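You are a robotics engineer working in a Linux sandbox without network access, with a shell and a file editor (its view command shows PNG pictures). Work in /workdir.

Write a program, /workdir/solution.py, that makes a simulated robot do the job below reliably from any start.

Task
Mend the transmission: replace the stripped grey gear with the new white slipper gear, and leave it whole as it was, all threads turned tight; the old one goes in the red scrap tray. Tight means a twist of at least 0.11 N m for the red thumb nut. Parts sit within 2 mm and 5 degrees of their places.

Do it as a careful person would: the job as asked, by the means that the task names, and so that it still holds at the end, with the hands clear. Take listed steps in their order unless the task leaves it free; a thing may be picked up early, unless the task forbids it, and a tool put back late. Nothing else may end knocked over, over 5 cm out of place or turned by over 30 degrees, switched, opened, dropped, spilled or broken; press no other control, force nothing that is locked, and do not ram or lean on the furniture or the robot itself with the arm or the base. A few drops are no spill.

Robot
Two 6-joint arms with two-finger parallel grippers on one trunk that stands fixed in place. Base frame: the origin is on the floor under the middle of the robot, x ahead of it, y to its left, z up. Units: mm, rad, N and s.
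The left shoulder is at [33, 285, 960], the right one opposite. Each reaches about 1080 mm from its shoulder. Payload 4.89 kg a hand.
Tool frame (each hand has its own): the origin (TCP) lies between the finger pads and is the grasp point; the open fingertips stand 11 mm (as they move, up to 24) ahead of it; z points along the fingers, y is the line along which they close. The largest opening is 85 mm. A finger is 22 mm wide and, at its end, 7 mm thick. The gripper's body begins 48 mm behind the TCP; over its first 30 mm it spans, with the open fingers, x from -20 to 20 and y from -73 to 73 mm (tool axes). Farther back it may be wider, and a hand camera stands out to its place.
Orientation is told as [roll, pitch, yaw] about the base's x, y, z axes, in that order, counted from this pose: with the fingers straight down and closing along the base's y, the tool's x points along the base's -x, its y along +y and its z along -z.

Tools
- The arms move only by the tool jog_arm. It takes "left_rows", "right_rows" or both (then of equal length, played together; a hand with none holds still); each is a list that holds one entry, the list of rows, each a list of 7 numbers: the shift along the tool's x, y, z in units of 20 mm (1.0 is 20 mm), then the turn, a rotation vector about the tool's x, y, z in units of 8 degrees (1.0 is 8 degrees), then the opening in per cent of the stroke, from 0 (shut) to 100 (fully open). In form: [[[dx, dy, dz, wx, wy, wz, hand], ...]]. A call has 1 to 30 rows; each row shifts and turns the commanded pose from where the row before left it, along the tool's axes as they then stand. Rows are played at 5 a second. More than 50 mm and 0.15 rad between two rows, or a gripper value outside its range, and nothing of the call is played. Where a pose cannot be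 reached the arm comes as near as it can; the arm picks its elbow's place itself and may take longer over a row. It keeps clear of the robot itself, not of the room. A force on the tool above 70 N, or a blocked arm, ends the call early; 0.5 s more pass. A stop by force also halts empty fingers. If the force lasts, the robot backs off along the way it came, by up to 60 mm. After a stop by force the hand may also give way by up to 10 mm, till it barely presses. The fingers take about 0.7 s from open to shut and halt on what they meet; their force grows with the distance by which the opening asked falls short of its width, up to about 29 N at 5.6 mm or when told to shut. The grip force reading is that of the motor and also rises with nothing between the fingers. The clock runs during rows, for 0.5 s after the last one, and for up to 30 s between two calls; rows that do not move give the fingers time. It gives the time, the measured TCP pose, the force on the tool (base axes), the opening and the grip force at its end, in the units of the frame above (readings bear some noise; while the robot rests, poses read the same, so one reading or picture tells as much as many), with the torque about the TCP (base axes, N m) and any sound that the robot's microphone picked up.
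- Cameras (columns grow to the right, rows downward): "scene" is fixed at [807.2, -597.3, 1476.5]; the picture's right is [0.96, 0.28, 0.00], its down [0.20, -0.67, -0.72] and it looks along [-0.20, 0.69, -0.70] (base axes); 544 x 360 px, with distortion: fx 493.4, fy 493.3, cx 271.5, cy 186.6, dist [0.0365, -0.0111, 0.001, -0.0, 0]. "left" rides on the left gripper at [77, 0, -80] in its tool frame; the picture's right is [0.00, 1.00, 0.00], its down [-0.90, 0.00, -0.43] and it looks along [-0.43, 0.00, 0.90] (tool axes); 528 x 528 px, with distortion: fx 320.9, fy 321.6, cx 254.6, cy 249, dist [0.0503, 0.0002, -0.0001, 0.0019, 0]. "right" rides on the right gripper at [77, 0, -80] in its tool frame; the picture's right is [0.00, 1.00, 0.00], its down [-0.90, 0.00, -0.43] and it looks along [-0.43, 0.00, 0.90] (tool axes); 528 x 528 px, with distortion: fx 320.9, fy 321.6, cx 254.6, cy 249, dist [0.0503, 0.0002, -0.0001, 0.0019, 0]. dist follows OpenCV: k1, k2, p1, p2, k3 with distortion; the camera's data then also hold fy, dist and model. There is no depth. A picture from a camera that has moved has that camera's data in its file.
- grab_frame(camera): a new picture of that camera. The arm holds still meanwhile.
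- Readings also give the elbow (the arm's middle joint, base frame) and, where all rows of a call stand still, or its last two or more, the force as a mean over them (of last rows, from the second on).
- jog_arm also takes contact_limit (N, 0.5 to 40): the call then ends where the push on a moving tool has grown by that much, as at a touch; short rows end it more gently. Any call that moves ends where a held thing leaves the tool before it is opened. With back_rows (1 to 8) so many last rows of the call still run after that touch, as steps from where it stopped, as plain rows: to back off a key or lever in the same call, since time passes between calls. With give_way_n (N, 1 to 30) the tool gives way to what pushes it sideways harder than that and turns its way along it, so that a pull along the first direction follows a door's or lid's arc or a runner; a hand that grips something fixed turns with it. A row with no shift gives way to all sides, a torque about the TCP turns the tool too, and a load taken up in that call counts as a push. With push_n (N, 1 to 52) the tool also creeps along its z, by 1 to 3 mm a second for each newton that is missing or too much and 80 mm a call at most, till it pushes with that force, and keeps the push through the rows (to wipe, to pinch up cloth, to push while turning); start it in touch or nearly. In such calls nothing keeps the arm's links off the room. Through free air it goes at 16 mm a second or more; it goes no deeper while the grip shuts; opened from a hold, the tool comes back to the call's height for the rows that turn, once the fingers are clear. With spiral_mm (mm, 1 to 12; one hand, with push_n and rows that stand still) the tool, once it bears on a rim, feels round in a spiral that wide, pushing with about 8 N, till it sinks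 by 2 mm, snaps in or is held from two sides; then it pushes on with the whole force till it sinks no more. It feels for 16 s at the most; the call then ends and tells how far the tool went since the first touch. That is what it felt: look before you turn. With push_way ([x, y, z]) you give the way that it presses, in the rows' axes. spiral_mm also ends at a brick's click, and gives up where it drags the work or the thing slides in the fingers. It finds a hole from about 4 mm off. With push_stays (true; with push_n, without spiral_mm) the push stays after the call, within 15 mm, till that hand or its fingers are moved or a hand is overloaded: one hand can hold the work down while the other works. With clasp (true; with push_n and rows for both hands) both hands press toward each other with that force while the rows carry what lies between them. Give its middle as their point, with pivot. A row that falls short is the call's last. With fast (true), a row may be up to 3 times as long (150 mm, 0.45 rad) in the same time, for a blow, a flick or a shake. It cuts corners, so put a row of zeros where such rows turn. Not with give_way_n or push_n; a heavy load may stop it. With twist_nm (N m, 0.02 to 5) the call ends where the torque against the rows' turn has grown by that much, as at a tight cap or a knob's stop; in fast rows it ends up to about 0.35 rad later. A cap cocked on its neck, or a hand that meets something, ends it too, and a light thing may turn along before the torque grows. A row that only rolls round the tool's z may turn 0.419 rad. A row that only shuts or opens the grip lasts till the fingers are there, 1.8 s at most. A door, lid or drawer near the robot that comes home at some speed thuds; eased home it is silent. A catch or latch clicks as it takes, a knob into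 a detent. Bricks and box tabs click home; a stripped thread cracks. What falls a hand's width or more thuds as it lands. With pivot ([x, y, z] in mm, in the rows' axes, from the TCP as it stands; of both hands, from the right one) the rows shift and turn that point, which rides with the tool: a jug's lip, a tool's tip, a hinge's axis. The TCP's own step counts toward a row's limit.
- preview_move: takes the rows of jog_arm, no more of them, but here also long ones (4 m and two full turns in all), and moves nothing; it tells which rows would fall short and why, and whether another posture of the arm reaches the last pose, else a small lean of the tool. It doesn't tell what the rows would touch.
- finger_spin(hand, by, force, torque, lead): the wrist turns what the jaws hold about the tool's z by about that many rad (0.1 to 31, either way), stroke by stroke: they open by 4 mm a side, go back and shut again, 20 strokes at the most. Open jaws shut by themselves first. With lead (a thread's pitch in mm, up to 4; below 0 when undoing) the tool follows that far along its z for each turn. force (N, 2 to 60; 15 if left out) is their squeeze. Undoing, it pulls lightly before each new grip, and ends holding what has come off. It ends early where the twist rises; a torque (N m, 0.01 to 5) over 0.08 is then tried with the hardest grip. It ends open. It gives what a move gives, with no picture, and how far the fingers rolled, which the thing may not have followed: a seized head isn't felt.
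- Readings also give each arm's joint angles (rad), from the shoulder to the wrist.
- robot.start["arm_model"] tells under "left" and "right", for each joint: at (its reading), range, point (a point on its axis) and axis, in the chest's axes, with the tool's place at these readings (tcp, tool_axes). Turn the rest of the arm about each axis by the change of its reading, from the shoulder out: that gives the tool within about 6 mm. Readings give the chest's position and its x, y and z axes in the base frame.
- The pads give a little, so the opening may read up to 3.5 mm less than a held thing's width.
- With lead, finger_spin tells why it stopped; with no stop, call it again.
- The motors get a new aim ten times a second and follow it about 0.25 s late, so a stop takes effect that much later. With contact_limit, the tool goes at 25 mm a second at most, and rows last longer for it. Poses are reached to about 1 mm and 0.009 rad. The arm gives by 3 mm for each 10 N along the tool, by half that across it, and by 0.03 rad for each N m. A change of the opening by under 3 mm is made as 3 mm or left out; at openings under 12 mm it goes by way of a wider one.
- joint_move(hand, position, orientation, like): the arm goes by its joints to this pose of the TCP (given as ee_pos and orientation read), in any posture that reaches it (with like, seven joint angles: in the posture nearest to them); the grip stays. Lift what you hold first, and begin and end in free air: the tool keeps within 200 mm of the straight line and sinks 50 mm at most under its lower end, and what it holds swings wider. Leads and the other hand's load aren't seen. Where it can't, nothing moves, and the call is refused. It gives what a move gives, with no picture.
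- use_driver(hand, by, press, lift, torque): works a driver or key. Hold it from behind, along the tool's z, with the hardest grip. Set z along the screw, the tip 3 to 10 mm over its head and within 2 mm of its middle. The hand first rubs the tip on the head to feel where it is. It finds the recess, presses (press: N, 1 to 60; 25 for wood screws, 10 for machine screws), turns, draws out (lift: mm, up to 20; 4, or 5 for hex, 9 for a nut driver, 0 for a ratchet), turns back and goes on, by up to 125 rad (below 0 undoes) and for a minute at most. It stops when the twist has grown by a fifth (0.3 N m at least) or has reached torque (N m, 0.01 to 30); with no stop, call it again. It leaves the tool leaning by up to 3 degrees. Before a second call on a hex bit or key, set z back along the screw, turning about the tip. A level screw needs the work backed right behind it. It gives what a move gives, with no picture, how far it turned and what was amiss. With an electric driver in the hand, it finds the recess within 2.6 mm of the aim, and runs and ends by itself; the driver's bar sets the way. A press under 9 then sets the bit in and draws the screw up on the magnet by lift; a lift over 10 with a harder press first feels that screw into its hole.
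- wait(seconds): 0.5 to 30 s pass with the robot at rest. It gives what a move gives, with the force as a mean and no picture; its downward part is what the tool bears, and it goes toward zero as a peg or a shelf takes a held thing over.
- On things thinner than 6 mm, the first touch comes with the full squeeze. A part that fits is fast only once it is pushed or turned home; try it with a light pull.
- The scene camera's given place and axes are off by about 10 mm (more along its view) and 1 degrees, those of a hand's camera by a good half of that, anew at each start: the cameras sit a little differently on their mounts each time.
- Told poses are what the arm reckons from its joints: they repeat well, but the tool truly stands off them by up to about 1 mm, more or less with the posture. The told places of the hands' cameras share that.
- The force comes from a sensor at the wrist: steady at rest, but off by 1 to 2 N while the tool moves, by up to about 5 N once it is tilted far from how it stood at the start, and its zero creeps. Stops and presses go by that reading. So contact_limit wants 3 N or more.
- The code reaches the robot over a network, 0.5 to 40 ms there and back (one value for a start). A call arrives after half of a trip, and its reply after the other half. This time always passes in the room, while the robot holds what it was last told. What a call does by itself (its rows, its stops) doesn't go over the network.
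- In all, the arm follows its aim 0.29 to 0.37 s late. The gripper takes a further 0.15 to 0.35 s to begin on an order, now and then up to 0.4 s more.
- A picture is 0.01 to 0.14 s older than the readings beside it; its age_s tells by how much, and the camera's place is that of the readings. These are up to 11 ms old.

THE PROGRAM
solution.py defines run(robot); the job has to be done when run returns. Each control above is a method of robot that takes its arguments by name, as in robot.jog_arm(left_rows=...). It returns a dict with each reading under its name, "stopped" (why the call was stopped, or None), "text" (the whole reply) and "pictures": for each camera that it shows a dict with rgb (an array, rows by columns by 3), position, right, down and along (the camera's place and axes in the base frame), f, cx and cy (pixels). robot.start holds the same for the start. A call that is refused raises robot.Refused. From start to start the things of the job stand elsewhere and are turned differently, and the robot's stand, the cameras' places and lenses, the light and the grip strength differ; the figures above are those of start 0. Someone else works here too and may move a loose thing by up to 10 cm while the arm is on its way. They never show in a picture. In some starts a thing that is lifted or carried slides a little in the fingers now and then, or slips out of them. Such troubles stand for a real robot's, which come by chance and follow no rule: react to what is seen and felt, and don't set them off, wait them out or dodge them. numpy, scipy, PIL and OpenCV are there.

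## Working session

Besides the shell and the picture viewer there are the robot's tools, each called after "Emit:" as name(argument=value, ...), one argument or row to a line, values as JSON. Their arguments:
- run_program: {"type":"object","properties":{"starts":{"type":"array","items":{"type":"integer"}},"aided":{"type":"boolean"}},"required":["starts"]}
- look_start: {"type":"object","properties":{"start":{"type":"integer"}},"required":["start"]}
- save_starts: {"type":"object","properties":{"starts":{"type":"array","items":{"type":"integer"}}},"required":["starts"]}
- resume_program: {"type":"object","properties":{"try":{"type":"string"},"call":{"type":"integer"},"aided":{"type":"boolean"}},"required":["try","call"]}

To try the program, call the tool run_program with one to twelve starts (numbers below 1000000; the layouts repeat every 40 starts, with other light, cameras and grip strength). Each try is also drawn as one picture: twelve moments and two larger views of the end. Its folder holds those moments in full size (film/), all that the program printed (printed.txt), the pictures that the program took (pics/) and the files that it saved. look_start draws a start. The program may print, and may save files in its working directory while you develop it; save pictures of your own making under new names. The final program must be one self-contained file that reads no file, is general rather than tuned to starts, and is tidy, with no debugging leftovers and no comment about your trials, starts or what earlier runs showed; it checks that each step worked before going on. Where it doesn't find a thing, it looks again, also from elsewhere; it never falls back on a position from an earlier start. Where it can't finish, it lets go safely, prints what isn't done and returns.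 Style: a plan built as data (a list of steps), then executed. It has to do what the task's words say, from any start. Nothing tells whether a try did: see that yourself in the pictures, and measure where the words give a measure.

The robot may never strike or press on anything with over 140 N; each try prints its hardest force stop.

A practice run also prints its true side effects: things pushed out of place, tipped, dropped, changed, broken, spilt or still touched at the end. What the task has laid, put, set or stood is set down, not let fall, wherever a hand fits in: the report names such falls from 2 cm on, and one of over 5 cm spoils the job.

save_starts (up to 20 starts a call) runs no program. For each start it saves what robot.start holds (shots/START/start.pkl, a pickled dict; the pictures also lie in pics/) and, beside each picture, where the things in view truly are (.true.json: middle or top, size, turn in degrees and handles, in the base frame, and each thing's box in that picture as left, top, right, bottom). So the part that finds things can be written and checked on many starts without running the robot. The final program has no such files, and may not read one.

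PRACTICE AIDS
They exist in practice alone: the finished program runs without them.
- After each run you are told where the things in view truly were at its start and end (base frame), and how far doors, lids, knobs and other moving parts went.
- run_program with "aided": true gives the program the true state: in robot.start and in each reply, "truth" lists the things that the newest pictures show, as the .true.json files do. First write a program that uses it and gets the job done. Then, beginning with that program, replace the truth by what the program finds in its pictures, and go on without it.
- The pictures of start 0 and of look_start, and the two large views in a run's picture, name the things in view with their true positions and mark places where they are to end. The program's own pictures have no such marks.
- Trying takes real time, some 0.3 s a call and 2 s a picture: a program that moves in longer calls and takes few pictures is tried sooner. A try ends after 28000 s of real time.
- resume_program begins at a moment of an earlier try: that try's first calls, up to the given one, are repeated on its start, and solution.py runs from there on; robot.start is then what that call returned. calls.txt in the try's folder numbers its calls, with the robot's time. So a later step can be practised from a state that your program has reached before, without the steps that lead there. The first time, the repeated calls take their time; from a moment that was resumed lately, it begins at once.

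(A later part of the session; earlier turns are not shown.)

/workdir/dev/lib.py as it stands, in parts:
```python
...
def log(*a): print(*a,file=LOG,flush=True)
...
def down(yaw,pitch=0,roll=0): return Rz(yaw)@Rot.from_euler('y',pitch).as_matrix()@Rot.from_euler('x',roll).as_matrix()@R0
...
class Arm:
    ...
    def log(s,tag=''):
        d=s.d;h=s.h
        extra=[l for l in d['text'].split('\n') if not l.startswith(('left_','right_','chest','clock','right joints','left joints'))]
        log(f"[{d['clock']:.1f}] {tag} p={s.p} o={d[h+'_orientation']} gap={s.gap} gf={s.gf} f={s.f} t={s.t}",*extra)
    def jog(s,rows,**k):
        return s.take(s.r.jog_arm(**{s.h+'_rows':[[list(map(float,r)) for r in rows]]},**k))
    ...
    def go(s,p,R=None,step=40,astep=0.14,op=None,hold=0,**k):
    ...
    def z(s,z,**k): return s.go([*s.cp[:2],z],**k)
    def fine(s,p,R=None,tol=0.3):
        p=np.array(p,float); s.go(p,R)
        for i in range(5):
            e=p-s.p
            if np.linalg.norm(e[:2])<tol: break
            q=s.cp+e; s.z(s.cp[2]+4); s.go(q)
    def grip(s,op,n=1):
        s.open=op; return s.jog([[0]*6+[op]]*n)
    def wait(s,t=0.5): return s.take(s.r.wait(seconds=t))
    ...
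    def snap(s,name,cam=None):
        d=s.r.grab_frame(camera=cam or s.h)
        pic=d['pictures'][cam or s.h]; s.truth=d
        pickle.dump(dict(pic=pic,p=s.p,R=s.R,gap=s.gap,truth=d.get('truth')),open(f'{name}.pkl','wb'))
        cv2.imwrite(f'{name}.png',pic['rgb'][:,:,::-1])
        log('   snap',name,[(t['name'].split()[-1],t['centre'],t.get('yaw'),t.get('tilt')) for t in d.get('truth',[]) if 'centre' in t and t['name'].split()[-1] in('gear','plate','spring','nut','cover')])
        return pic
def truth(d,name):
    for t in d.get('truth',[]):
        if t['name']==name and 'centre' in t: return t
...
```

```bash
cd /workdir/dev; cat > e9.py <<'E'
def run(robot):
    t0=time.time()
    a=Arm(robot,'right')
    c=np.array(truth(robot.start,'stripped grey gear')['centre'][:2])
    L=Arm(robot,'left'); L.go([450,400,1100])
    a.go([*c,900],down(0),op=60); a.log('over'); log(a.d['right_joint angles']); a.fine([*c,875]); a.z(847,step=10); a.grip(0); a.log('grip'); a.z(860,step=2); a.log('pull')
    a.z(845,step=2,contact_limit=4); a.log('touch')
    for i in range(16):
        a.z(a.cp[2]-2,hold=2); a.log('push')
        if a.f[2]>40 or 'heard' in a.d['text']: break
    a.snap('u1')
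    a.z(860,step=2); a.log('pull'); a.z(900); p=c+[-10,-170] if c[0]<700 else c+[-60,-175]
    a.go([*p,900]); a.z(815); a.z(803,step=2,contact_limit=3); a.grip(60); a.z(880)
    a.go([*c,880],down(0.8),op=40); a.fine([*c,865]); a.z(849); a.grip(0); a.wait(1); a.log('grip nut'); 
    def turn(d,n):
        for i in range(n):
            a.jog([[0,0,0,0,0,d/np.radians(8),0]]+[[0]*7]*3); a.log('turn')
            if 'heard' in a.d['text']: break
        a.snap('t')
    turn(-0.1,8); turn(0.1,40)
    log(time.time()-t0)
E
cat lib.py e9.py > ../solution.py
```

```text
(no output)
```

Emit:
run_program(
  starts=[8,6],
  aided=true,
)

```text
start 8: the program ran to its end; ended at 115 s after 83 calls; force stops 0; side effects: slipper nut is still touched; picture: runs/012_start8/film.png
truly, at the start (base frame, mm): white slipper gear middle [879.0, -33.0, 754.0], turned -143.0 degrees; silver pressure plate middle [792.0, 85.0, 807.0], turned -45.0 degrees; green slipper spring middle [792.0, 85.0, 818.0], turned -45.0 degrees; red thumb nut middle [792.0, 85.0, 829.0], turned -45.0 degrees; clear gear cover middle [792.0, 85.0, 815.0], turned -45.0 degrees; stripped grey gear middle [792.0, 85.0, 798.0], turned -45.0 degrees; red scrap tray top [711.0, 6.0, 754.0], turned -25.0 degrees; red scrap tray middle [711.0, 6.0, 761.0], turned -25.0 degrees
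truly, at the end (base frame, mm): white slipper gear middle [879.0, -33.0, 754.0], turned -143.0 degrees; silver pressure plate middle [792.0, 85.0, 807.0], turned -48.0 degrees; green slipper spring middle [792.0, 85.0, 818.0], turned -51.0 degrees; red thumb nut middle [792.0, 85.0, 829.0], turned -77.0 degrees; clear gear cover middle [732.0, -90.0, 775.0], turned -45.0 degrees; stripped grey gear middle [792.0, 85.0, 798.0], turned -46.0 degrees; red scrap tray top [711.0, 6.0, 754.0], turned -25.0 degrees; red scrap tray middle [711.0, 6.0, 761.0], turned -25.0 degrees; green pack plug middle [960.0, 83.0, 753.0], turned 49.0 degrees; green pack lead middle [997.0, 42.0, 753.0]; gold pack plug middle [998.0, 122.0, 753.0], turned 49.0 degrees; gold pack lead middle [1036.0, 81.0, 753.0]; charge current dial middle [1026.0, 274.0, 806.0], turned to 0.0 degrees (shut -60.0, open 60.0); green label pack middle [1064.0, -25.0, 758.0], turned -45.0 degrees; charger start key middle [1058.0, 242.0, 800.0], slid to -0.0 (shut 0.0, open 2.0); gold label pack middle [1103.0, 14.0, 758.0], turned -45.0 degrees
truly, parts that move: charge current dial turns from -60 (shut) to 60 (open) degrees: 0 at the start, 0 to 0 on the way, 0 at the end; charger start key slides from 0 (shut) to 2 (open) mm: -0 at the start, -0 to -0 on the way, -0 at the end

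start 6: the program ran to its end; ended at 116 s after 88 calls; force stops 0; side effects: slipper nut is still touched; picture: runs/012_start6/film.png
truly, at the start (base frame, mm): white slipper gear middle [813.0, -174.0, 754.0], turned 35.0 degrees; silver pressure plate middle [651.0, -56.0, 807.0], turned -45.0 degrees; green slipper spring middle [651.0, -56.0, 818.0], turned -45.0 degrees; red thumb nut middle [651.0, -56.0, 829.0], turned -45.0 degrees; clear gear cover middle [651.0, -56.0, 815.0], turned -45.0 degrees; stripped grey gear middle [651.0, -56.0, 798.0], turned -45.0 degrees; red scrap tray top [481.0, 0.0, 754.0], turned -45.0 degrees; red scrap tray middle [481.0, 0.0, 761.0], turned -45.0 degrees; sponge middle [771.0, 262.0, 765.0]; charge current dial middle [885.0, 133.0, 806.0], turned to 0.0 degrees (shut -60.0, open 60.0)
truly, at the end (base frame, mm): white slipper gear middle [813.0, -174.0, 754.0], turned 35.0 degrees; silver pressure plate middle [651.0, -56.0, 807.0], turned -48.0 degrees; green slipper spring middle [651.0, -56.0, 818.0], turned -51.0 degrees; red thumb nut middle [651.0, -56.0, 829.0], turned -79.0 degrees; clear gear cover middle [640.0, -225.0, 775.0], turned -45.0 degrees; stripped grey gear middle [651.0, -56.0, 798.0], turned -46.0 degrees; red scrap tray top [481.0, 0.0, 754.0], turned -45.0 degrees; green pack plug middle [818.0, -58.0, 753.0], turned 49.0 degrees; red scrap tray middle [481.0, 0.0, 761.0], turned -45.0 degrees; green pack lead middle [855.0, -99.0, 753.0]; charge current dial middle [885.0, 133.0, 806.0], turned to 0.0 degrees (shut -60.0, open 60.0); green label pack middle [923.0, -166.0, 758.0], turned -45.0 degrees; charger start key middle [916.0, 101.0, 800.0], slid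 to -0.0 (shut 0.0, open 2.0); pack charger middle [930.0, 124.0, 776.0], turned -45.0 degrees; sponge middle [771.0, 262.0, 765.0]; load test key middle [1013.0, -12.0, 778.0], slid to -0.0 (shut 0.0, open 2.0)
truly, parts that move: charge current dial turns from -60 (shut) to 60 (open) degrees: 0 at the start, 0 to 0 on the way, 0 at the end; charger start key slides from 0 (shut) to 2 (open) mm: -0 at the start, -0 to -0 on the way, -0 at the end; load test key slides from 0 (shut) to 2 (open) mm: -0 at the start, -0 to -0 on the way, -0 at the end
```

```bash
cd /workdir; for d in $(ls -d runs/* | tail -2); do cat $d/log.txt | sed "s/('gear[^)]*)//g; s/('plate[^)]*)//; s/('spring[^)]*)//; s/stopped in row.*got/STOP/" | awk '{ if ($2=="turn") {sub(/.*o=\[[^,]*,[^,]*,/,""); sub(/\].*t=\[ *[^ ]+ +[^ ]+/,""); printf "%s |", $0} else print substr($0,1,170)}'; done
```

```text
[4.3] over p=[651.3 -55.4 900.4] o=[-0.002, 0.002, 0.001] gap=51.1 gf=0.2 f=[ 0.8 -0.5 -0.3] t=[0.07 0.1  0.01]
[0.358, 0.574, 0.0, 1.457, 2.03, 1.573, 0.358]
[10.0] grip p=[651.  -56.3 847.7] o=[0.0, -0.002, 0.001] gap=32.6 gf=34.2 f=[ 0.2 -2.4  0.6] t=[0.11 0.03 0.  ]
[12.0] pull p=[651.3 -56.2 860.7] o=[0.002, 0.0, 0.001] gap=32.6 gf=33.8 f=[ 0.1 -0.3 -0.6] t=[ 0.03  0.01 -0.01] heard: pop
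[14.2] touch p=[651.5 -56.2 849. ] o=[0.0, 0.0, 0.001] gap=32.6 gf=33.6 f=[ 0.5 -0.4  0. ] t=[0.06 0.07 0.02] STOP
[15.4] push p=[651.6 -56.2 848.9] o=[0.0, 0.0, 0.001] gap=32.6 gf=34.0 f=[ 0.  -0.9  3.9] t=[0.06 0.14 0.01]
[16.7] push p=[651.7 -56.1 848.9] o=[0.0, 0.0, 0.001] gap=32.6 gf=33.7 f=[-0.5 -1.   7.9] t=[-0.02  0.21  0.02]
[17.9] push p=[651.8 -56.  848.8] o=[0.0, 0.0, 0.001] gap=32.6 gf=33.6 f=[-1.8 -1.5 12.3] t=[-0.02  0.23  0.02]
[19.1] push p=[651.8 -56.  848.7] o=[0.0, 0.0, 0.001] gap=32.6 gf=33.7 f=[-3.1 -2.3 16.3] t=[-0.01  0.25  0.03]
[20.3] push p=[651.8 -55.9 848.7] o=[0.0, 0.0, 0.001] gap=32.6 gf=33.6 f=[-3.7 -2.6 20.8] t=[-0.04  0.34  0.04]
[21.5] push p=[651.2 -56.  847.6] o=[0.0, -0.002, 0.001] gap=32.6 gf=34.0 f=[-7.  -4.2 23.5] t=[0.   0.22 0.02] heard: snap
   snap u1 [, , , ('nut', [651.0, -56.0, 829.0], -45.0, 0), ('cover', [651.0, -56.0, 815.0], -45.0, 0), ]
[24.6] pull p=[651.7 -56.1 859.9] o=[0.002, 0.0, 0.001] gap=32.6 gf=33.8 f=[-0.4 -0.2 -0.2] t=[ 0.01 -0.06  0.  ] heard: pop
[46.6] grip nut p=[650.7 -55.7 849.1] o=[0.002, -0.002, 0.798] gap=20.7 gf=34.0 f=[-1.8  0.6 -0.4] t=[0.23 0.03 0.02]
 0.895 -0.01] | 1.0 0.02] | 1.099 0.  ] | 1.196 0.  ] | 1.298 -0.01] | 1.401  0.  ] | 1.498  0.01] | 1.601 0.01] |   snap t [, , , ('nut', [651.0, -56.0, 829.0], 1.0, 0), ('cover', [640.0, -225.0, 775.0], -45.0, 0), ]
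 1.504  0.02] | 1.405  0.03] | 1.305  0.03] | 1.206  0.04] | 1.1 0.02] | 0.996 0.04] | 0.904 0.05] | 0.803 0.03] | 0.703  0.06] | 0.602 0.07] | 0.499  0.05] | 0.402  0.01] | 0.304  0.08] | 0.204 0.08] | 0.106  0.13] | 0.0 0.14] | -0.095  0.11] | -0.195 0.18] | -0.3 0.06] | -0.396  0.03] | -0.497  0.11] | -0.595  0.18] | -0.696 0.14] | -0.798  0.14] | -0.899 0.04] | -0.999  0.16] | -1.098  0.14] | -1.196  0.16] | -1.291 0.13] | -1.396 0.09] | -1.501 -0.02] | -1.593 0.21] | -1.695 0.16] | -1.799 0.12] | -1.895  0.1 ] | -2.0 0.  ] | -2.098  0.05] | -2.197  0.15] | -2.294   0.13] | -2.395  0.07] |   snap t [, , , ('nut', [651.0, -56.0, 829.0], -79.0, 0), ('cover', [640.0, -225.0, 775.0], -45.0, 0), ]
353.4111316204071
[4.8] over p=[792.6  85.5 900.1] o=[-0.002, 0.002, 0.0] gap=51.2 gf=0.0 f=[-0.5 -0.6 -0.2] t=[ 0.08 -0.09 -0.01]
[0.454, 1.152, 0.0, 0.396, 1.546, 1.571, 0.452]
[14.1] grip p=[791.9  84.8 847.1] o=[0.0, 0.0, 0.0] gap=32.3 gf=32.0 f=[-0.2  0.   0. ] t=[-0.06 -0.03  0.01]
[16.1] pull p=[792.   85.  860.5] o=[0.0, 0.0, 0.0] gap=32.3 gf=31.4 f=[ 0.4 -0.2 -0.4] t=[ 0.03  0.06 -0.01] heard: pop
[18.5] touch p=[791.9  84.9 848.5] o=[0.0, 0.0, 0.0] gap=32.3 gf=32.2 f=[-0.1  0.6  2.2] t=[-0.08 -0.01  0.01] STOP
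[19.7] push p=[791.9  85.  848.4] o=[0.0, 0.0, 0.0] gap=32.3 gf=32.1 f=[-0.5  0.2  4.9] t=[-0.07  0.01  0.  ]
[21.0] push p=[792.   85.  848.4] o=[0.0, 0.0, 0.0] gap=32.3 gf=31.7 f=[-0.9  0.3  8.3] t=[-0.14  0.05  0.01]
[22.2] push p=[792.1  85.1 848.3] o=[0.0, -0.002, 0.0] gap=32.3 gf=31.8 f=[-1.3 -0.2 11.7] t=[-0.13  0.09  0.01]
[23.4] push p=[792.2  85.1 848.3] o=[0.0, -0.002, 0.0] gap=32.3 gf=32.0 f=[-2.1 -0.9 15. ] t=[-0.11  0.13  0.01]
[24.7] push p=[791.9  85.  848.2] o=[0.002, -0.005, 0.0] gap=32.3 gf=32.1 f=[-0.5 -0.1 17.6] t=[-0.14  0.11  0.01]
[25.9] push p=[792.1  85.1 848.1] o=[0.002, -0.004, 0.0] gap=32.3 gf=32.0 f=[-3.  -1.3 21.3] t=[-0.16  0.19  0.01]
[27.2] push p=[791.8  84.8 846.9] o=[0.0, -0.004, 0.0] gap=32.3 gf=31.5 f=[-3.8 -1.2 23.1] t=[-0.31  0.24  0.  ] heard: snap
   snap u1 [, , , ('nut', [792.0, 85.0, 829.0], -45.0, 0), ('cover', [792.0, 85.0, 815.0], -45.0, 0), ]
[30.5] pull p=[792.1  85.2 860. ] o=[0.0, 0.0, 0.0] gap=32.3 gf=31.4 f=[ 0.6  0.  -0.3] t=[ 0.    0.1  -0.01] heard: pop
[44.6] grip nut p=[792.4  85.2 848.9] o=[0.002, 0.0, 0.8] gap=20.8 gf=32.2 f=[1.1 0.9 0.2] t=[-0.08  0.16  0.02]
 0.901 -0.01] | 1.0 -0.02] | 1.101 -0.01] | 1.199 -0.02] | 1.3 -0.01] | 1.396 0.  ] | 1.496 -0.01] | 1.597  0.  ] |   snap t [, , , ('nut', [792.0, 85.0, 829.0], 1.0, 0), ('cover', [732.0, -90.0, 775.0], -45.0, 0), ]
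 1.499  0.01] | 1.403  0.  ] | 1.297 0.01] | 1.197 0.01] | 1.103 0.01] | 1.0 0.04] | 0.899 0.03] | 0.801  0.05] | 0.7  0.07] | 0.6  0.08] | 0.499 0.04] | 0.403 0.  ] | 0.305  0.07] | 0.206  0.12] | 0.103  0.13] | 0.003  0.18] | -0.098 0.1 ] | -0.194 0.08] | -0.298  0.1 ] | -0.4  0.05] | -0.494  0.13] | -0.594 0.13] | -0.698 0.1 ] | -0.798 0.09] | -0.899 0.03] | -0.998   0.13] | -1.094 0.15] | -1.192  0.12] | -1.297 0.08] | -1.398 0.06] | -1.496  0.  ] | -1.597 0.13] | -1.695  0.13] | -1.798  0.12] | -1.899 0.06] | -2.0 0.04] | -2.096  0.05] | -2.195 0.12] | -2.297 0.1 ] | -2.396  0.08] |   snap t [, , , ('nut', [792.0, 85.0, 829.0], -77.0, 0), ('cover', [732.0, -90.0, 775.0], -45.0, 0), ]
357.8889718055725
```

```bash
cd /workdir/dev; cat > t1.py <<'E'
import pickle, json, numpy as np, cv2
def proj(p,P):
    q=(np.array(P,float)-p['position'])@np.array([p['right'],p['down'],p['along']]).T
    x,y=q[...,0]/q[...,2],q[...,1]/q[...,2]; r=x*x+y*y; k=p['dist']; s=1+k[0]*r+k[1]*r*r
    return np.stack([x*s*p['f']+p['cx'],y*s*p['fy']+p['cy']],-1)
ims=[];st=[]
for s in range(40):
    d=pickle.load(open(f'../shots/{s}/start.pkl','rb'))
    th={}
    for c in ['scene','left','right']:
        for t in json.load(open(f'../shots/{s}/pics/000_{c}.true.json'))['things']:
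            if 'centre' in t: th[t['name']]=t
    c=np.array(th['stripped grey gear']['centre'][:2])
    g=np.mgrid[-300:300:3,-300:300:3].transpose(1,2,0)+c
    P=np.dstack([g,np.full(g.shape[:2],750.)])
    row=[]
    for cam in ['left','right']:
        p=d['pictures'][cam]; uv=proj(p,P).astype(np.float32)
        im=cv2.remap(p['rgb'],uv[...,0],uv[...,1],cv2.INTER_LINEAR); row.append(im)
        f=p['rgb'].astype(float); h=cv2.cvtColor(p['rgb'],cv2.COLOR_RGB2HSV_FULL); m=(h[...,0]>10)&(h[...,0]<35)&(h[...,1]>50)
        if m.sum()>1000: st.append([s,*np.median(f[m],0),*np.percentile(h[m][:,0],[2,50,98]),*np.percentile(h[m][:,1],[5,50,95]),p['f'],p['cx'],p['cy']])
    ims.append(np.hstack(row)[:,:,::-1])
cv2.imwrite('/tmp/x.png',np.vstack([np.hstack(ims[i:i+4]) for i in range(0,28,4)]))
st=np.array(st); np.set_printoptions(suppress=True,precision=1,linewidth=200); print(st.min(0),st.max(0),sep='\n'); r=st[:,1]/st[:,2]; b=st[:,3]/st[:,2]; print(r.min(),r.max(),b.min(),b.max())
E
python3 t1.py
```

```text
[  0.  144.  111.   74.   14.   18.   20.   55.   82.  106.  320.9 254.6 249. ]
[ 39.  248.  213.  154.   23.   26.   34.   83.  133.  148.  320.9 254.6 249. ]
1.1573033707865168 1.4172661870503598 0.6615384615384615 0.8022598870056498
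```

View /tmp/x.png

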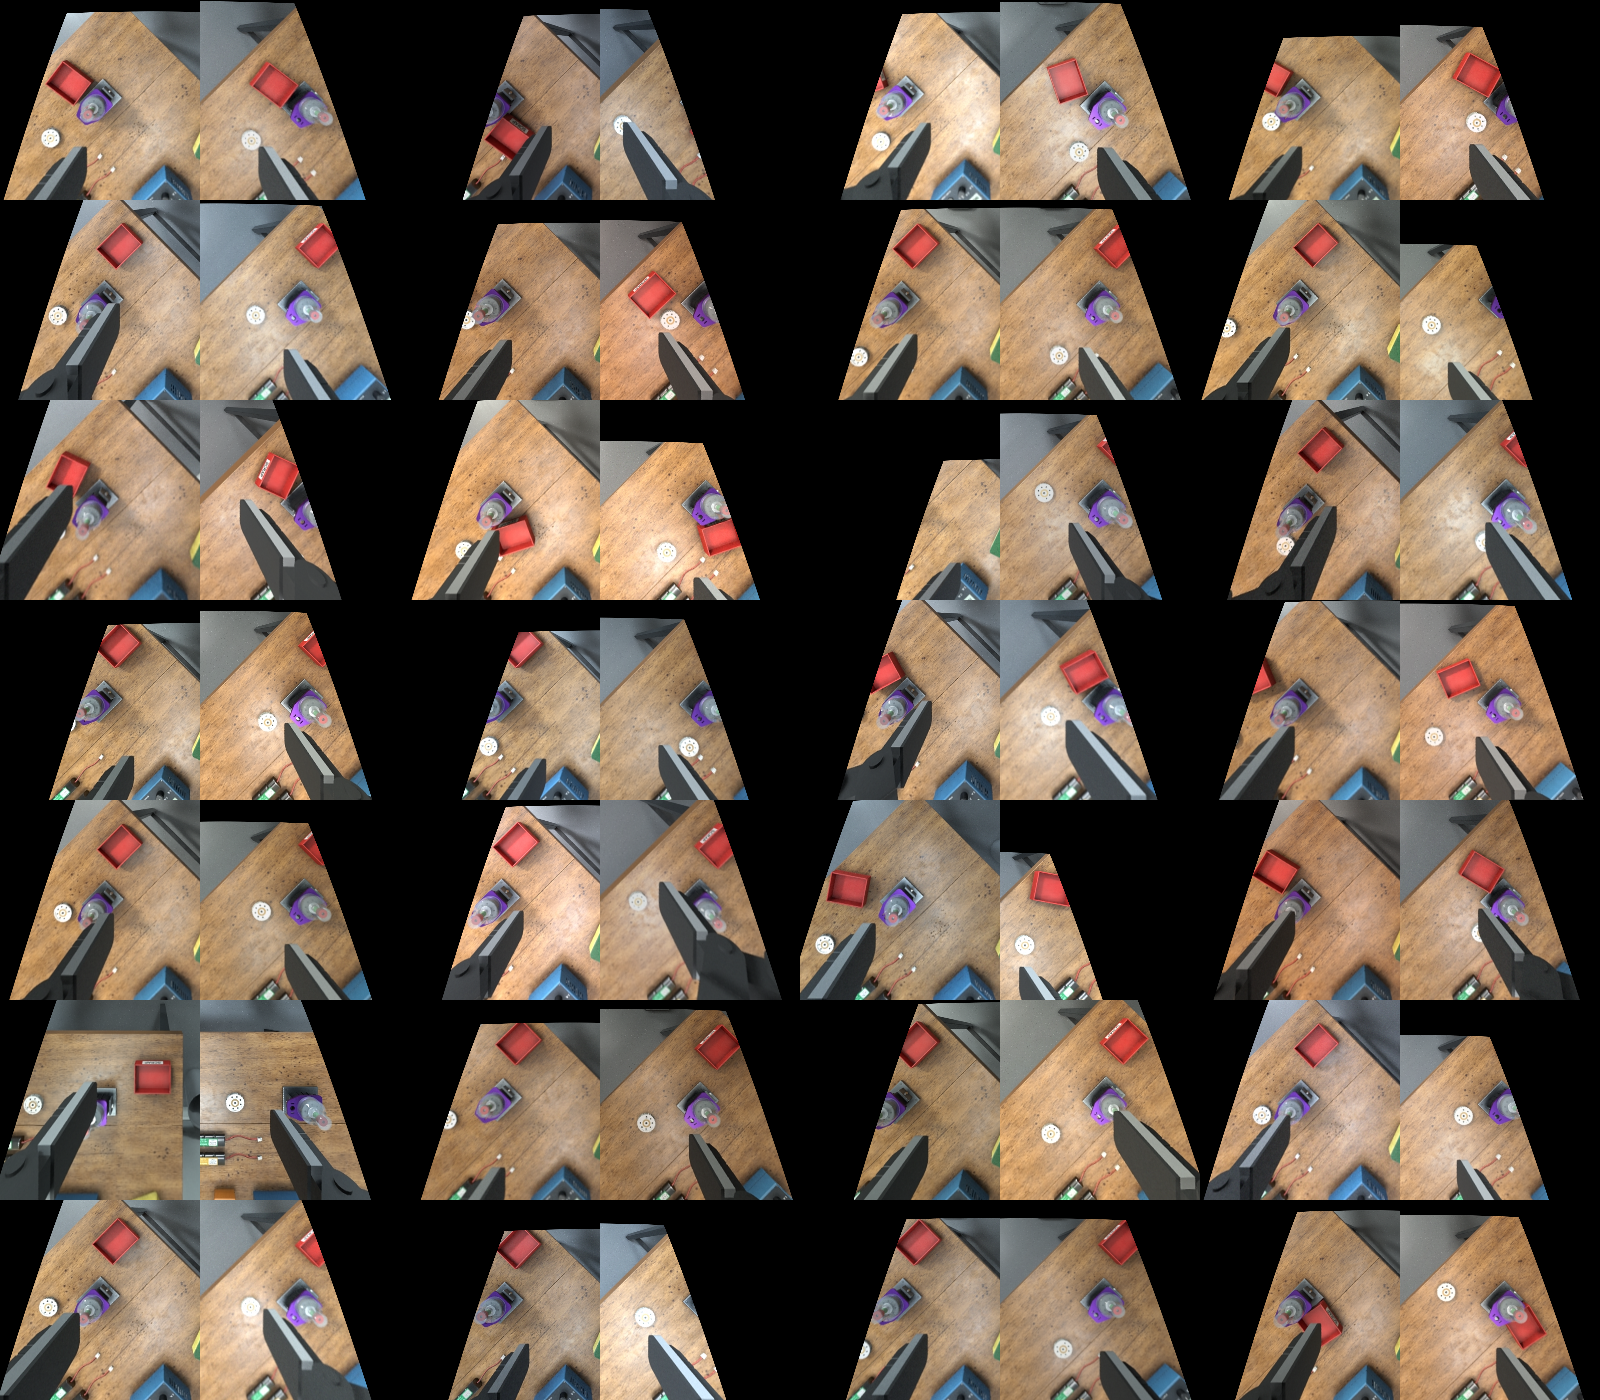

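```bash
cd /workdir/dev; cat > arm.py <<'E'
import numpy as np, cv2, pickle, time
from scipy.spatial.transform import Rotation
np.set_printoptions(precision=2,suppress=True,linewidth=200)
LOG=open('log.txt','w')
def log(*a): print(*a,file=LOG,flush=True)
FINGERS_DOWN = np.diag([-1.0, 1.0, -1.0])
def tool_axes(yaw, pitch=0.0):
    return Rotation.from_euler("ZY", [yaw, pitch]).as_matrix() @ FINGERS_DOWN
def tip_length(gap):
    return float(np.interp(gap, [0, 13, 21, 30, 42.5, 54.4, 68.5, 85], [23.8, 24.2, 24, 23.5, 22, 19.8, 16.5, 10.7]))
class Arm:
    def __init__(self, robot, side):
        self.robot, self.side = robot, side
        model = robot.start["arm_model"][side]
        self.base = np.array(model["point"][0][:2]) + robot.start["chest position"][:2]
        self.wrist_sign = np.sign(model["axis"][-1][2])
        self.yaw = 0.0; self.pitch=0.0
        self.read(robot.start); self.resync(); self.opening = 85.0
    def read(self, reply):
        get = lambda name: np.array(reply[f"{self.side}_{name}"], float)
        self.reply = reply
        self.position = get("ee_pos")
        self.axes = Rotation.from_euler("xyz", get("orientation")).as_matrix() @ FINGERS_DOWN
        self.force, self.twist = get("ft_force"), get("wrist_torque")[2]
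        self.gap, self.squeeze = float(get("finger_gap")), float(get("finger_force"))
        self.wrist = get("joint angles")[-1]
    def resync(self):
        self.aim, self.aim_axes = self.position.copy(), self.axes.copy()
        yaw = np.arctan2(-self.axes[0, 1], self.axes[1, 1])
        self.yaw += (yaw - self.yaw + np.pi) % (2 * np.pi) - np.pi
    def reach(self, z):
        return np.hypot(np.sqrt(max(815.0**2 - (z - 718.0)**2, 0)) + 100, 133)
    def margin(self, p): return self.reach(p[2]) - np.linalg.norm(np.array(p[:2]) - self.base)
    def within(self,p,spare=12):
        p=np.array(p,float); u=p[:2]-self.base; u/=np.linalg.norm(u); p[:2]-=u*max(0,spare-self.margin(p)); return p
    def run(self, *legs, **options):
        """legs: dicts with to / z / dz / yaw / gap / step / rest"""
        rows, p, R, yaw, pitch = [], self.aim, self.aim_axes, self.yaw, self.pitch
        for leg in legs:
            self.opening = leg.get("gap", self.opening)
            goal = np.array(p)
            if "to" in leg: goal[:len(leg["to"])] = leg["to"]
            goal[2] = leg.get("z", goal[2]) + leg.get("dz", 0)
            yaw1, pitch1 = leg.get("yaw", yaw), leg.get("pitch", pitch)
            way = np.linalg.norm(goal - p)
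            roll_only = way == 0 and pitch1 == pitch == 0 and np.allclose(R,tool_axes(yaw),atol=1e-9)
            turn = np.hypot(yaw1 - yaw, pitch1 - pitch)
            n = max(1, int(np.ceil(max(way / leg.get("step", 45), turn / leg.get("turn", 0.41 if roll_only else 0.13)))))
            start = p
            for i in range(1, n + 1):
                q, S = start + (goal - start) * i / n, tool_axes(yaw + (yaw1 - yaw) * i / n, pitch + (pitch1 - pitch) * i / n)
                rows.append([*(R.T @ (q - p) / 20), *(Rotation.from_matrix(R.T @ S).as_rotvec() / np.radians(8)), self.opening / 0.85])
                p, R = q, S
            rows += [[0] * 6 + [self.opening / 0.85]] * leg.get("rest", 0)
            yaw, pitch = yaw1, pitch1
        self.said=''
        for i in range(0, len(rows), 30):
            chunk = [[round(float(v), 7) for v in row] for row in rows[i:i + 30]]
            self.read(self.robot.jog_arm(**{f"{self.side}_rows": [chunk]}, **options))
            self.said+=' '.join(l for l in self.reply['text'].split('\n') if not l.startswith(('left_','right_','chest','clock','right joints','left joints')))
            if self.reply["stopped"]: break
        if self.reply["stopped"]:
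            straight=np.allclose(p[:2],self.aim[:2]) and yaw==self.yaw and pitch==self.pitch
            if straight: self.aim=np.array([*p[:2],self.position[2]])
            else: self.yaw=self.yaw+0; self.yaw=self.wrist_yaw(); self.resync()
            return False
        self.aim, self.aim_axes, self.yaw, self.pitch = p, R, yaw, pitch
        return True
    def wrist_yaw(self):
        j=self.reply[f"{self.side}_joint angles"]; return self.wrist_sign*(j[-1]-j[0])
    def settle(self, xy, tol=0.35):
        for _ in range(3):
            e = np.array(xy) - self.position[:2]
            if np.linalg.norm(e) < tol: break
            self.run(dict(dz=4), dict(to=self.aim[:2] + e, dz=-4))
    def log(s,tag=''):
        log(f"[{s.reply['clock']:.1f}] {s.side[0]} {tag} p={s.position} yaw={s.yaw:.2f} gap={s.gap} gf={s.squeeze} f={s.force} tw={s.twist}",s.said.replace('the force on the tool changed by as much as was asked; the commanded pose now lies on the row\'s line, as far along as the tool got','TOUCH'))
E
cat > e10.py <<'E'
PARTS=dict(cover=('clear gear cover',39,51,32.5,34),nut=('red thumb nut',74,11,20.5,1.5),spring=('green slipper spring',62,12,13.7,1.5),
 plate=('silver pressure plate',52,10,16,4.8),old=('stripped grey gear',44,8,54,1),new=('white slipper gear',44,8,54,1))
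T=750.
def run(robot):
    try: go(robot)
    except Exception as e:
        import traceback; log(traceback.format_exc())
def go(robot):
    t0=time.time(); TR={}; N=[0]
    def upd(d):
        for t in d.get('truth',[]):
            if 'centre' in t: TR[t['name']]=t
            elif 'top' in t and t['name'] not in TR: TR[t['name']]=dict(t,centre=t['top'])
    upd(robot.start)
    def snap(a,name,part=None,cam=None):
        d=robot.grab_frame(camera=cam or a.side); upd(d); pic=d['pictures'][cam or a.side]; N[0]+=1
        pickle.dump(dict(pic=pic,p=a.position,R=a.axes,gap=a.gap,truth=dict(TR),seen=[t['name'] for t in d.get('truth',[])],side=a.side),open(f's{N[0]:03d}_{name}.pkl','wb'))
        if part:
            t=TR[PARTS[part][0]]; log('    ',N[0],name,t['centre'],t.get('yaw'),'tilt',t.get('tilt'),'in tool',a.axes.T@(np.array(t['centre'])-a.position))
    def where(k): return np.array(TR[PARTS[k][0]]['centre'],float)
    A={s:Arm(robot,s) for s in('left','right')}
    c=where('old')[:2]; by=np.radians(TR[PARTS['old'][0]]['yaw']); U=np.array([np.cos(by),np.sin(by)]); V=np.array([-U[1],U[0]])
    main=max(A.values(),key=lambda a:a.margin([*c,900])); cur=[None]; done=set()
    def use(a):
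        if cur[0] is a: return a
        for o in A.values():
            if o is not a: o.run(dict(z=max(o.aim[2],930)),dict(to=[450,np.sign(o.base[1])*450,1080],yaw=0))
        cur[0]=a
        hi=a.within([*c,970]); a.run(dict(to=hi,gap=85,rest=1))
        if a.side not in done:
            done.add(a.side); snap(a,'cal0')
            for i,leg in enumerate([dict(yaw=-1.57),dict(yaw=1.57),dict(to=a.within([*c,885])),dict(yaw=-1.57),dict(yaw=0)]):
                a.run(dict(leg,rest=1)); snap(a,f'cal{i+1}')
        return a
    def tcpz(k,bottom): return bottom+PARTS[k][4]+tip_length(PARTS[k][3])
    def obstacles(skip=None):
        o=[(c,62)]+[(where(k)[:2],dict(cover=32,new=27,old=27,plate=14,nut=11,spring=7)[k]) for k in PARTS if k!=skip]
        return o+[(np.array(TR['red scrap tray']['centre'][:2]),66)]
    def spot(a,k):
        best=None
        for u in range(-200,260,10):
            for v in range(-140,200,10):
                if u>50 and v>60: continue
                p=c+u*U+v*V
                if a.margin([*p,880])<25: continue
                cl=min(np.linalg.norm(p-q)-r for q,r in obstacles(k))
                s=min(cl,70 if k=='cover' else 50)*10-np.linalg.norm(p-c)
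                if best is None or s>best[0]: best=(s,p)
        return best[1]
    def lift(a,k):
        a.run(dict(dz=6,step=2),dict(z=tcpz(k,T+92),step=12,rest=1)); a.log('lift '+k); snap(a,'held_'+k,k); assert a.gap>8 and a.squeeze>10,'lost'
    def setdown(a,k,p,floor=T,yaw=None):
        z=tcpz(k,floor); a.run(dict(to=p,yaw=a.yaw if yaw is None else yaw),dict(z=z+(25 if k=='old' else 12),step=30,rest=1)); a.log('carry'); snap(a,'carried_'+k,k)
        a.run(dict(z=z-4,step=2.5),contact_limit=3); a.log('down %.1f'%(a.position[2]-z))
        a.run(dict(gap=PARTS[k][3]+(8 if k=='old' else 14)),dict(dz=35,step=15),dict(gap=85,rest=1)); snap(a,'parked_'+k,k); a.run(dict(z=880))
    def over(a,k,yaw=0):
        z=tcpz(k,T+PARTS[k][1]); a.run(dict(z=max(a.aim[2],880)),dict(to=c,yaw=yaw,gap=85),dict(z=872 if k=='cover' else 858,rest=1)); snap(a,'on_'+k,k)
        a.run(dict(gap=PARTS[k][3]+14)); a.settle(c); a.run(dict(z=z,step=5),contact_limit=5); a.log('at '+k); return z
    def pick(a,k):
        for i in range(3):
            p=where(k)[:2]; z=tcpz(k,T)
            ys=np.arange(-1.4,1.5,0.2); w=PARTS[k][3]/2+20
            sc=[min(min(np.linalg.norm(p+s*w*np.array([-np.sin(y),np.cos(y)])-q)-r for q,r in obstacles(k) for s in(-1,1)),30)-abs(y) for y in ys]; yaw=ys[np.argmax(sc)]
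            a.run(dict(z=max(a.aim[2],880)),dict(to=a.within([*p,880],2),yaw=yaw,gap=85,rest=1)); snap(a,'far_'+k,k)
            if np.linalg.norm(where(k)[:2]-p)>3: log('MOVED'); continue
            a.run(dict(to=p,z=z+25,rest=1)); snap(a,'near_'+k,k)
            if np.linalg.norm(where(k)[:2]-p)>3: log('MOVED'); continue
            break
        a.run(dict(gap=PARTS[k][3]+14)); a.settle(p); a.run(dict(z=z,step=5),contact_limit=5); a.run(dict(gap=0)); a.log('grip '+k); snap(a,'grip_'+k,k)
        lift(a,k)
    def above(a,k,yaw):
        a.run(dict(to=c,yaw=yaw,rest=1)); a.log('above'); snap(a,'above_'+k,k); a.settle(c); return tcpz(k,T+PARTS[k][1])
    def fit(a,k):
        z=above(a,k,0); a.run(dict(z=z-3,step=3),contact_limit=7); a.log('fit %.1f'%(a.position[2]-z))
        if a.position[2]-z>2:
            a.read(robot.jog_arm(**{a.side+'_rows':[[[0]*7]*2]},push_n=8,spiral_mm=4)); a.said=a.reply['text'].split('chest axes')[-1][50:]; a.resync(); a.log('spiral %.1f'%(a.position[2]-z))
            a.run(dict(z=z-3,step=3),contact_limit=7); a.log('fit %.1f'%(a.position[2]-z))
        snap(a,'seated_'+k,k); a.run(dict(gap=PARTS[k][3]+12),dict(z=860,step=20),dict(gap=85,rest=1)); snap(a,'fitted_'+k,k)
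    a=use(main)
    over(a,'cover'); a.run(dict(gap=0)); lift(a,'cover'); setdown(a,'cover',spot(a,'cover'))
    z=over(a,'nut'); mid=a.yaw-a.wrist_sign*a.wrist; lo,hi=mid-2.85,mid+2.85; f0=a.force[2]
    for i in range(10):
        a.run(dict(z=z),dict(gap=31),dict(yaw=lo),dict(gap=0)); z+=0.9
        a.run(dict(yaw=mid),dict(z=z),dict(yaw=hi),dict(dz=2.5,rest=2)); a.log('undo')
        if a.force[2]-f0>-2: break
    lift(a,'nut'); a.run(dict(yaw=0)); setdown(a,'nut',spot(a,'nut'))
    for k in('spring','plate'):
        over(a,k); a.run(dict(gap=0)); a.log('grip'); lift(a,k); setdown(a,k,spot(a,k))
    def best(p,z): return main if main.margin([*p,z])>10 else max(A.values(),key=lambda a:min(a.margin([*p,z]),a.margin([*c,880])))
    tr=TR['red scrap tray']; a=use(best(tr['centre'][:2],870)); over(a,'old'); a.run(dict(gap=0)); lift(a,'old')
    tr=TR['red scrap tray']; y=(np.radians(tr['yaw'])+np.pi)%np.pi-np.pi/2; setdown(a,'old',tr['centre'][:2],T+4+(tr['centre'][2]>762)*3,y)
    a=use(best(where('new')[:2],870)); a.run(dict(to=[*c,880],yaw=0,gap=85),dict(z=858,rest=1)); snap(a,'bare'); pick(a,'new'); fit(a,'new')
    a=use(main)
    for k in('plate','spring'): pick(a,k); fit(a,k)
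    pick(a,'nut'); z=above(a,'nut',0); a.run(dict(yaw=hi)); a.settle(c); a.run(dict(z=z,step=2),contact_limit=7); a.log('nut on %.1f'%(a.position[2]-z))
    if a.position[2]-z>7.3:
        a.read(robot.jog_arm(**{a.side+'_rows':[[[0]*7]*2]},push_n=8,spiral_mm=4)); a.said=a.reply['text'].split('chest axes')[-1][50:]; a.resync(); a.log('spiral %.1f'%(a.position[2]-z))
    z=a.position[2]; a.run(dict(z=z-2),dict(yaw=mid),dict(dz=-.9),dict(yaw=lo),dict(z=z+2,rest=2)); a.log('start'); snap(a,'started_nut','nut'); z-=.9
    for i in range(10):
        a.run(dict(z=z),dict(gap=31),dict(yaw=hi),dict(gap=0)); z-=0.9
        ok=a.run(dict(yaw=mid),dict(z=z),dict(yaw=lo),twist_nm=0.08); a.log('do up')
        if not ok: break
    snap(a,'snug_nut','nut'); a.run(dict(gap=31),dict(to=c,yaw=a.yaw),dict(yaw=hi,rest=2)); t=a.twist; a.run(dict(gap=0,rest=2)); tw=[a.twist-t]
    for i in range(20):
        a.run(dict(yaw=a.yaw-0.12,rest=2)); tw.append(a.twist-t)
        if 'heard' in a.said: a.log('sound')
        if i==9: snap(a,'mid_nut','nut')
    log('twist',t,np.array(tw)); snap(a,'tight_nut','nut'); a.run(dict(gap=35),dict(z=865,step=15),dict(yaw=0),dict(gap=85,rest=1)); snap(a,'fitted_nut','nut')
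    pick(a,'cover'); z=above(a,'cover',0); a.run(dict(z=z-3,step=4),contact_limit=5); a.log('cover %.1f'%(a.position[2]-z)); snap(a,'seated_cover','cover')
    a.run(dict(dz=-22,step=2),contact_limit=30); a.log('snap %.1f'%(a.position[2]-z)); a.run(dict(gap=50),dict(z=885,step=15),dict(gap=85,rest=1)); snap(a,'fitted_cover','cover'); a.run(dict(to=a.within([*c,960])))
    log('END',time.time()-t0)
E
cat arm.py e10.py > ../solution.py; python3 -m py_compile ../solution.py
```

```text
(no output)
```

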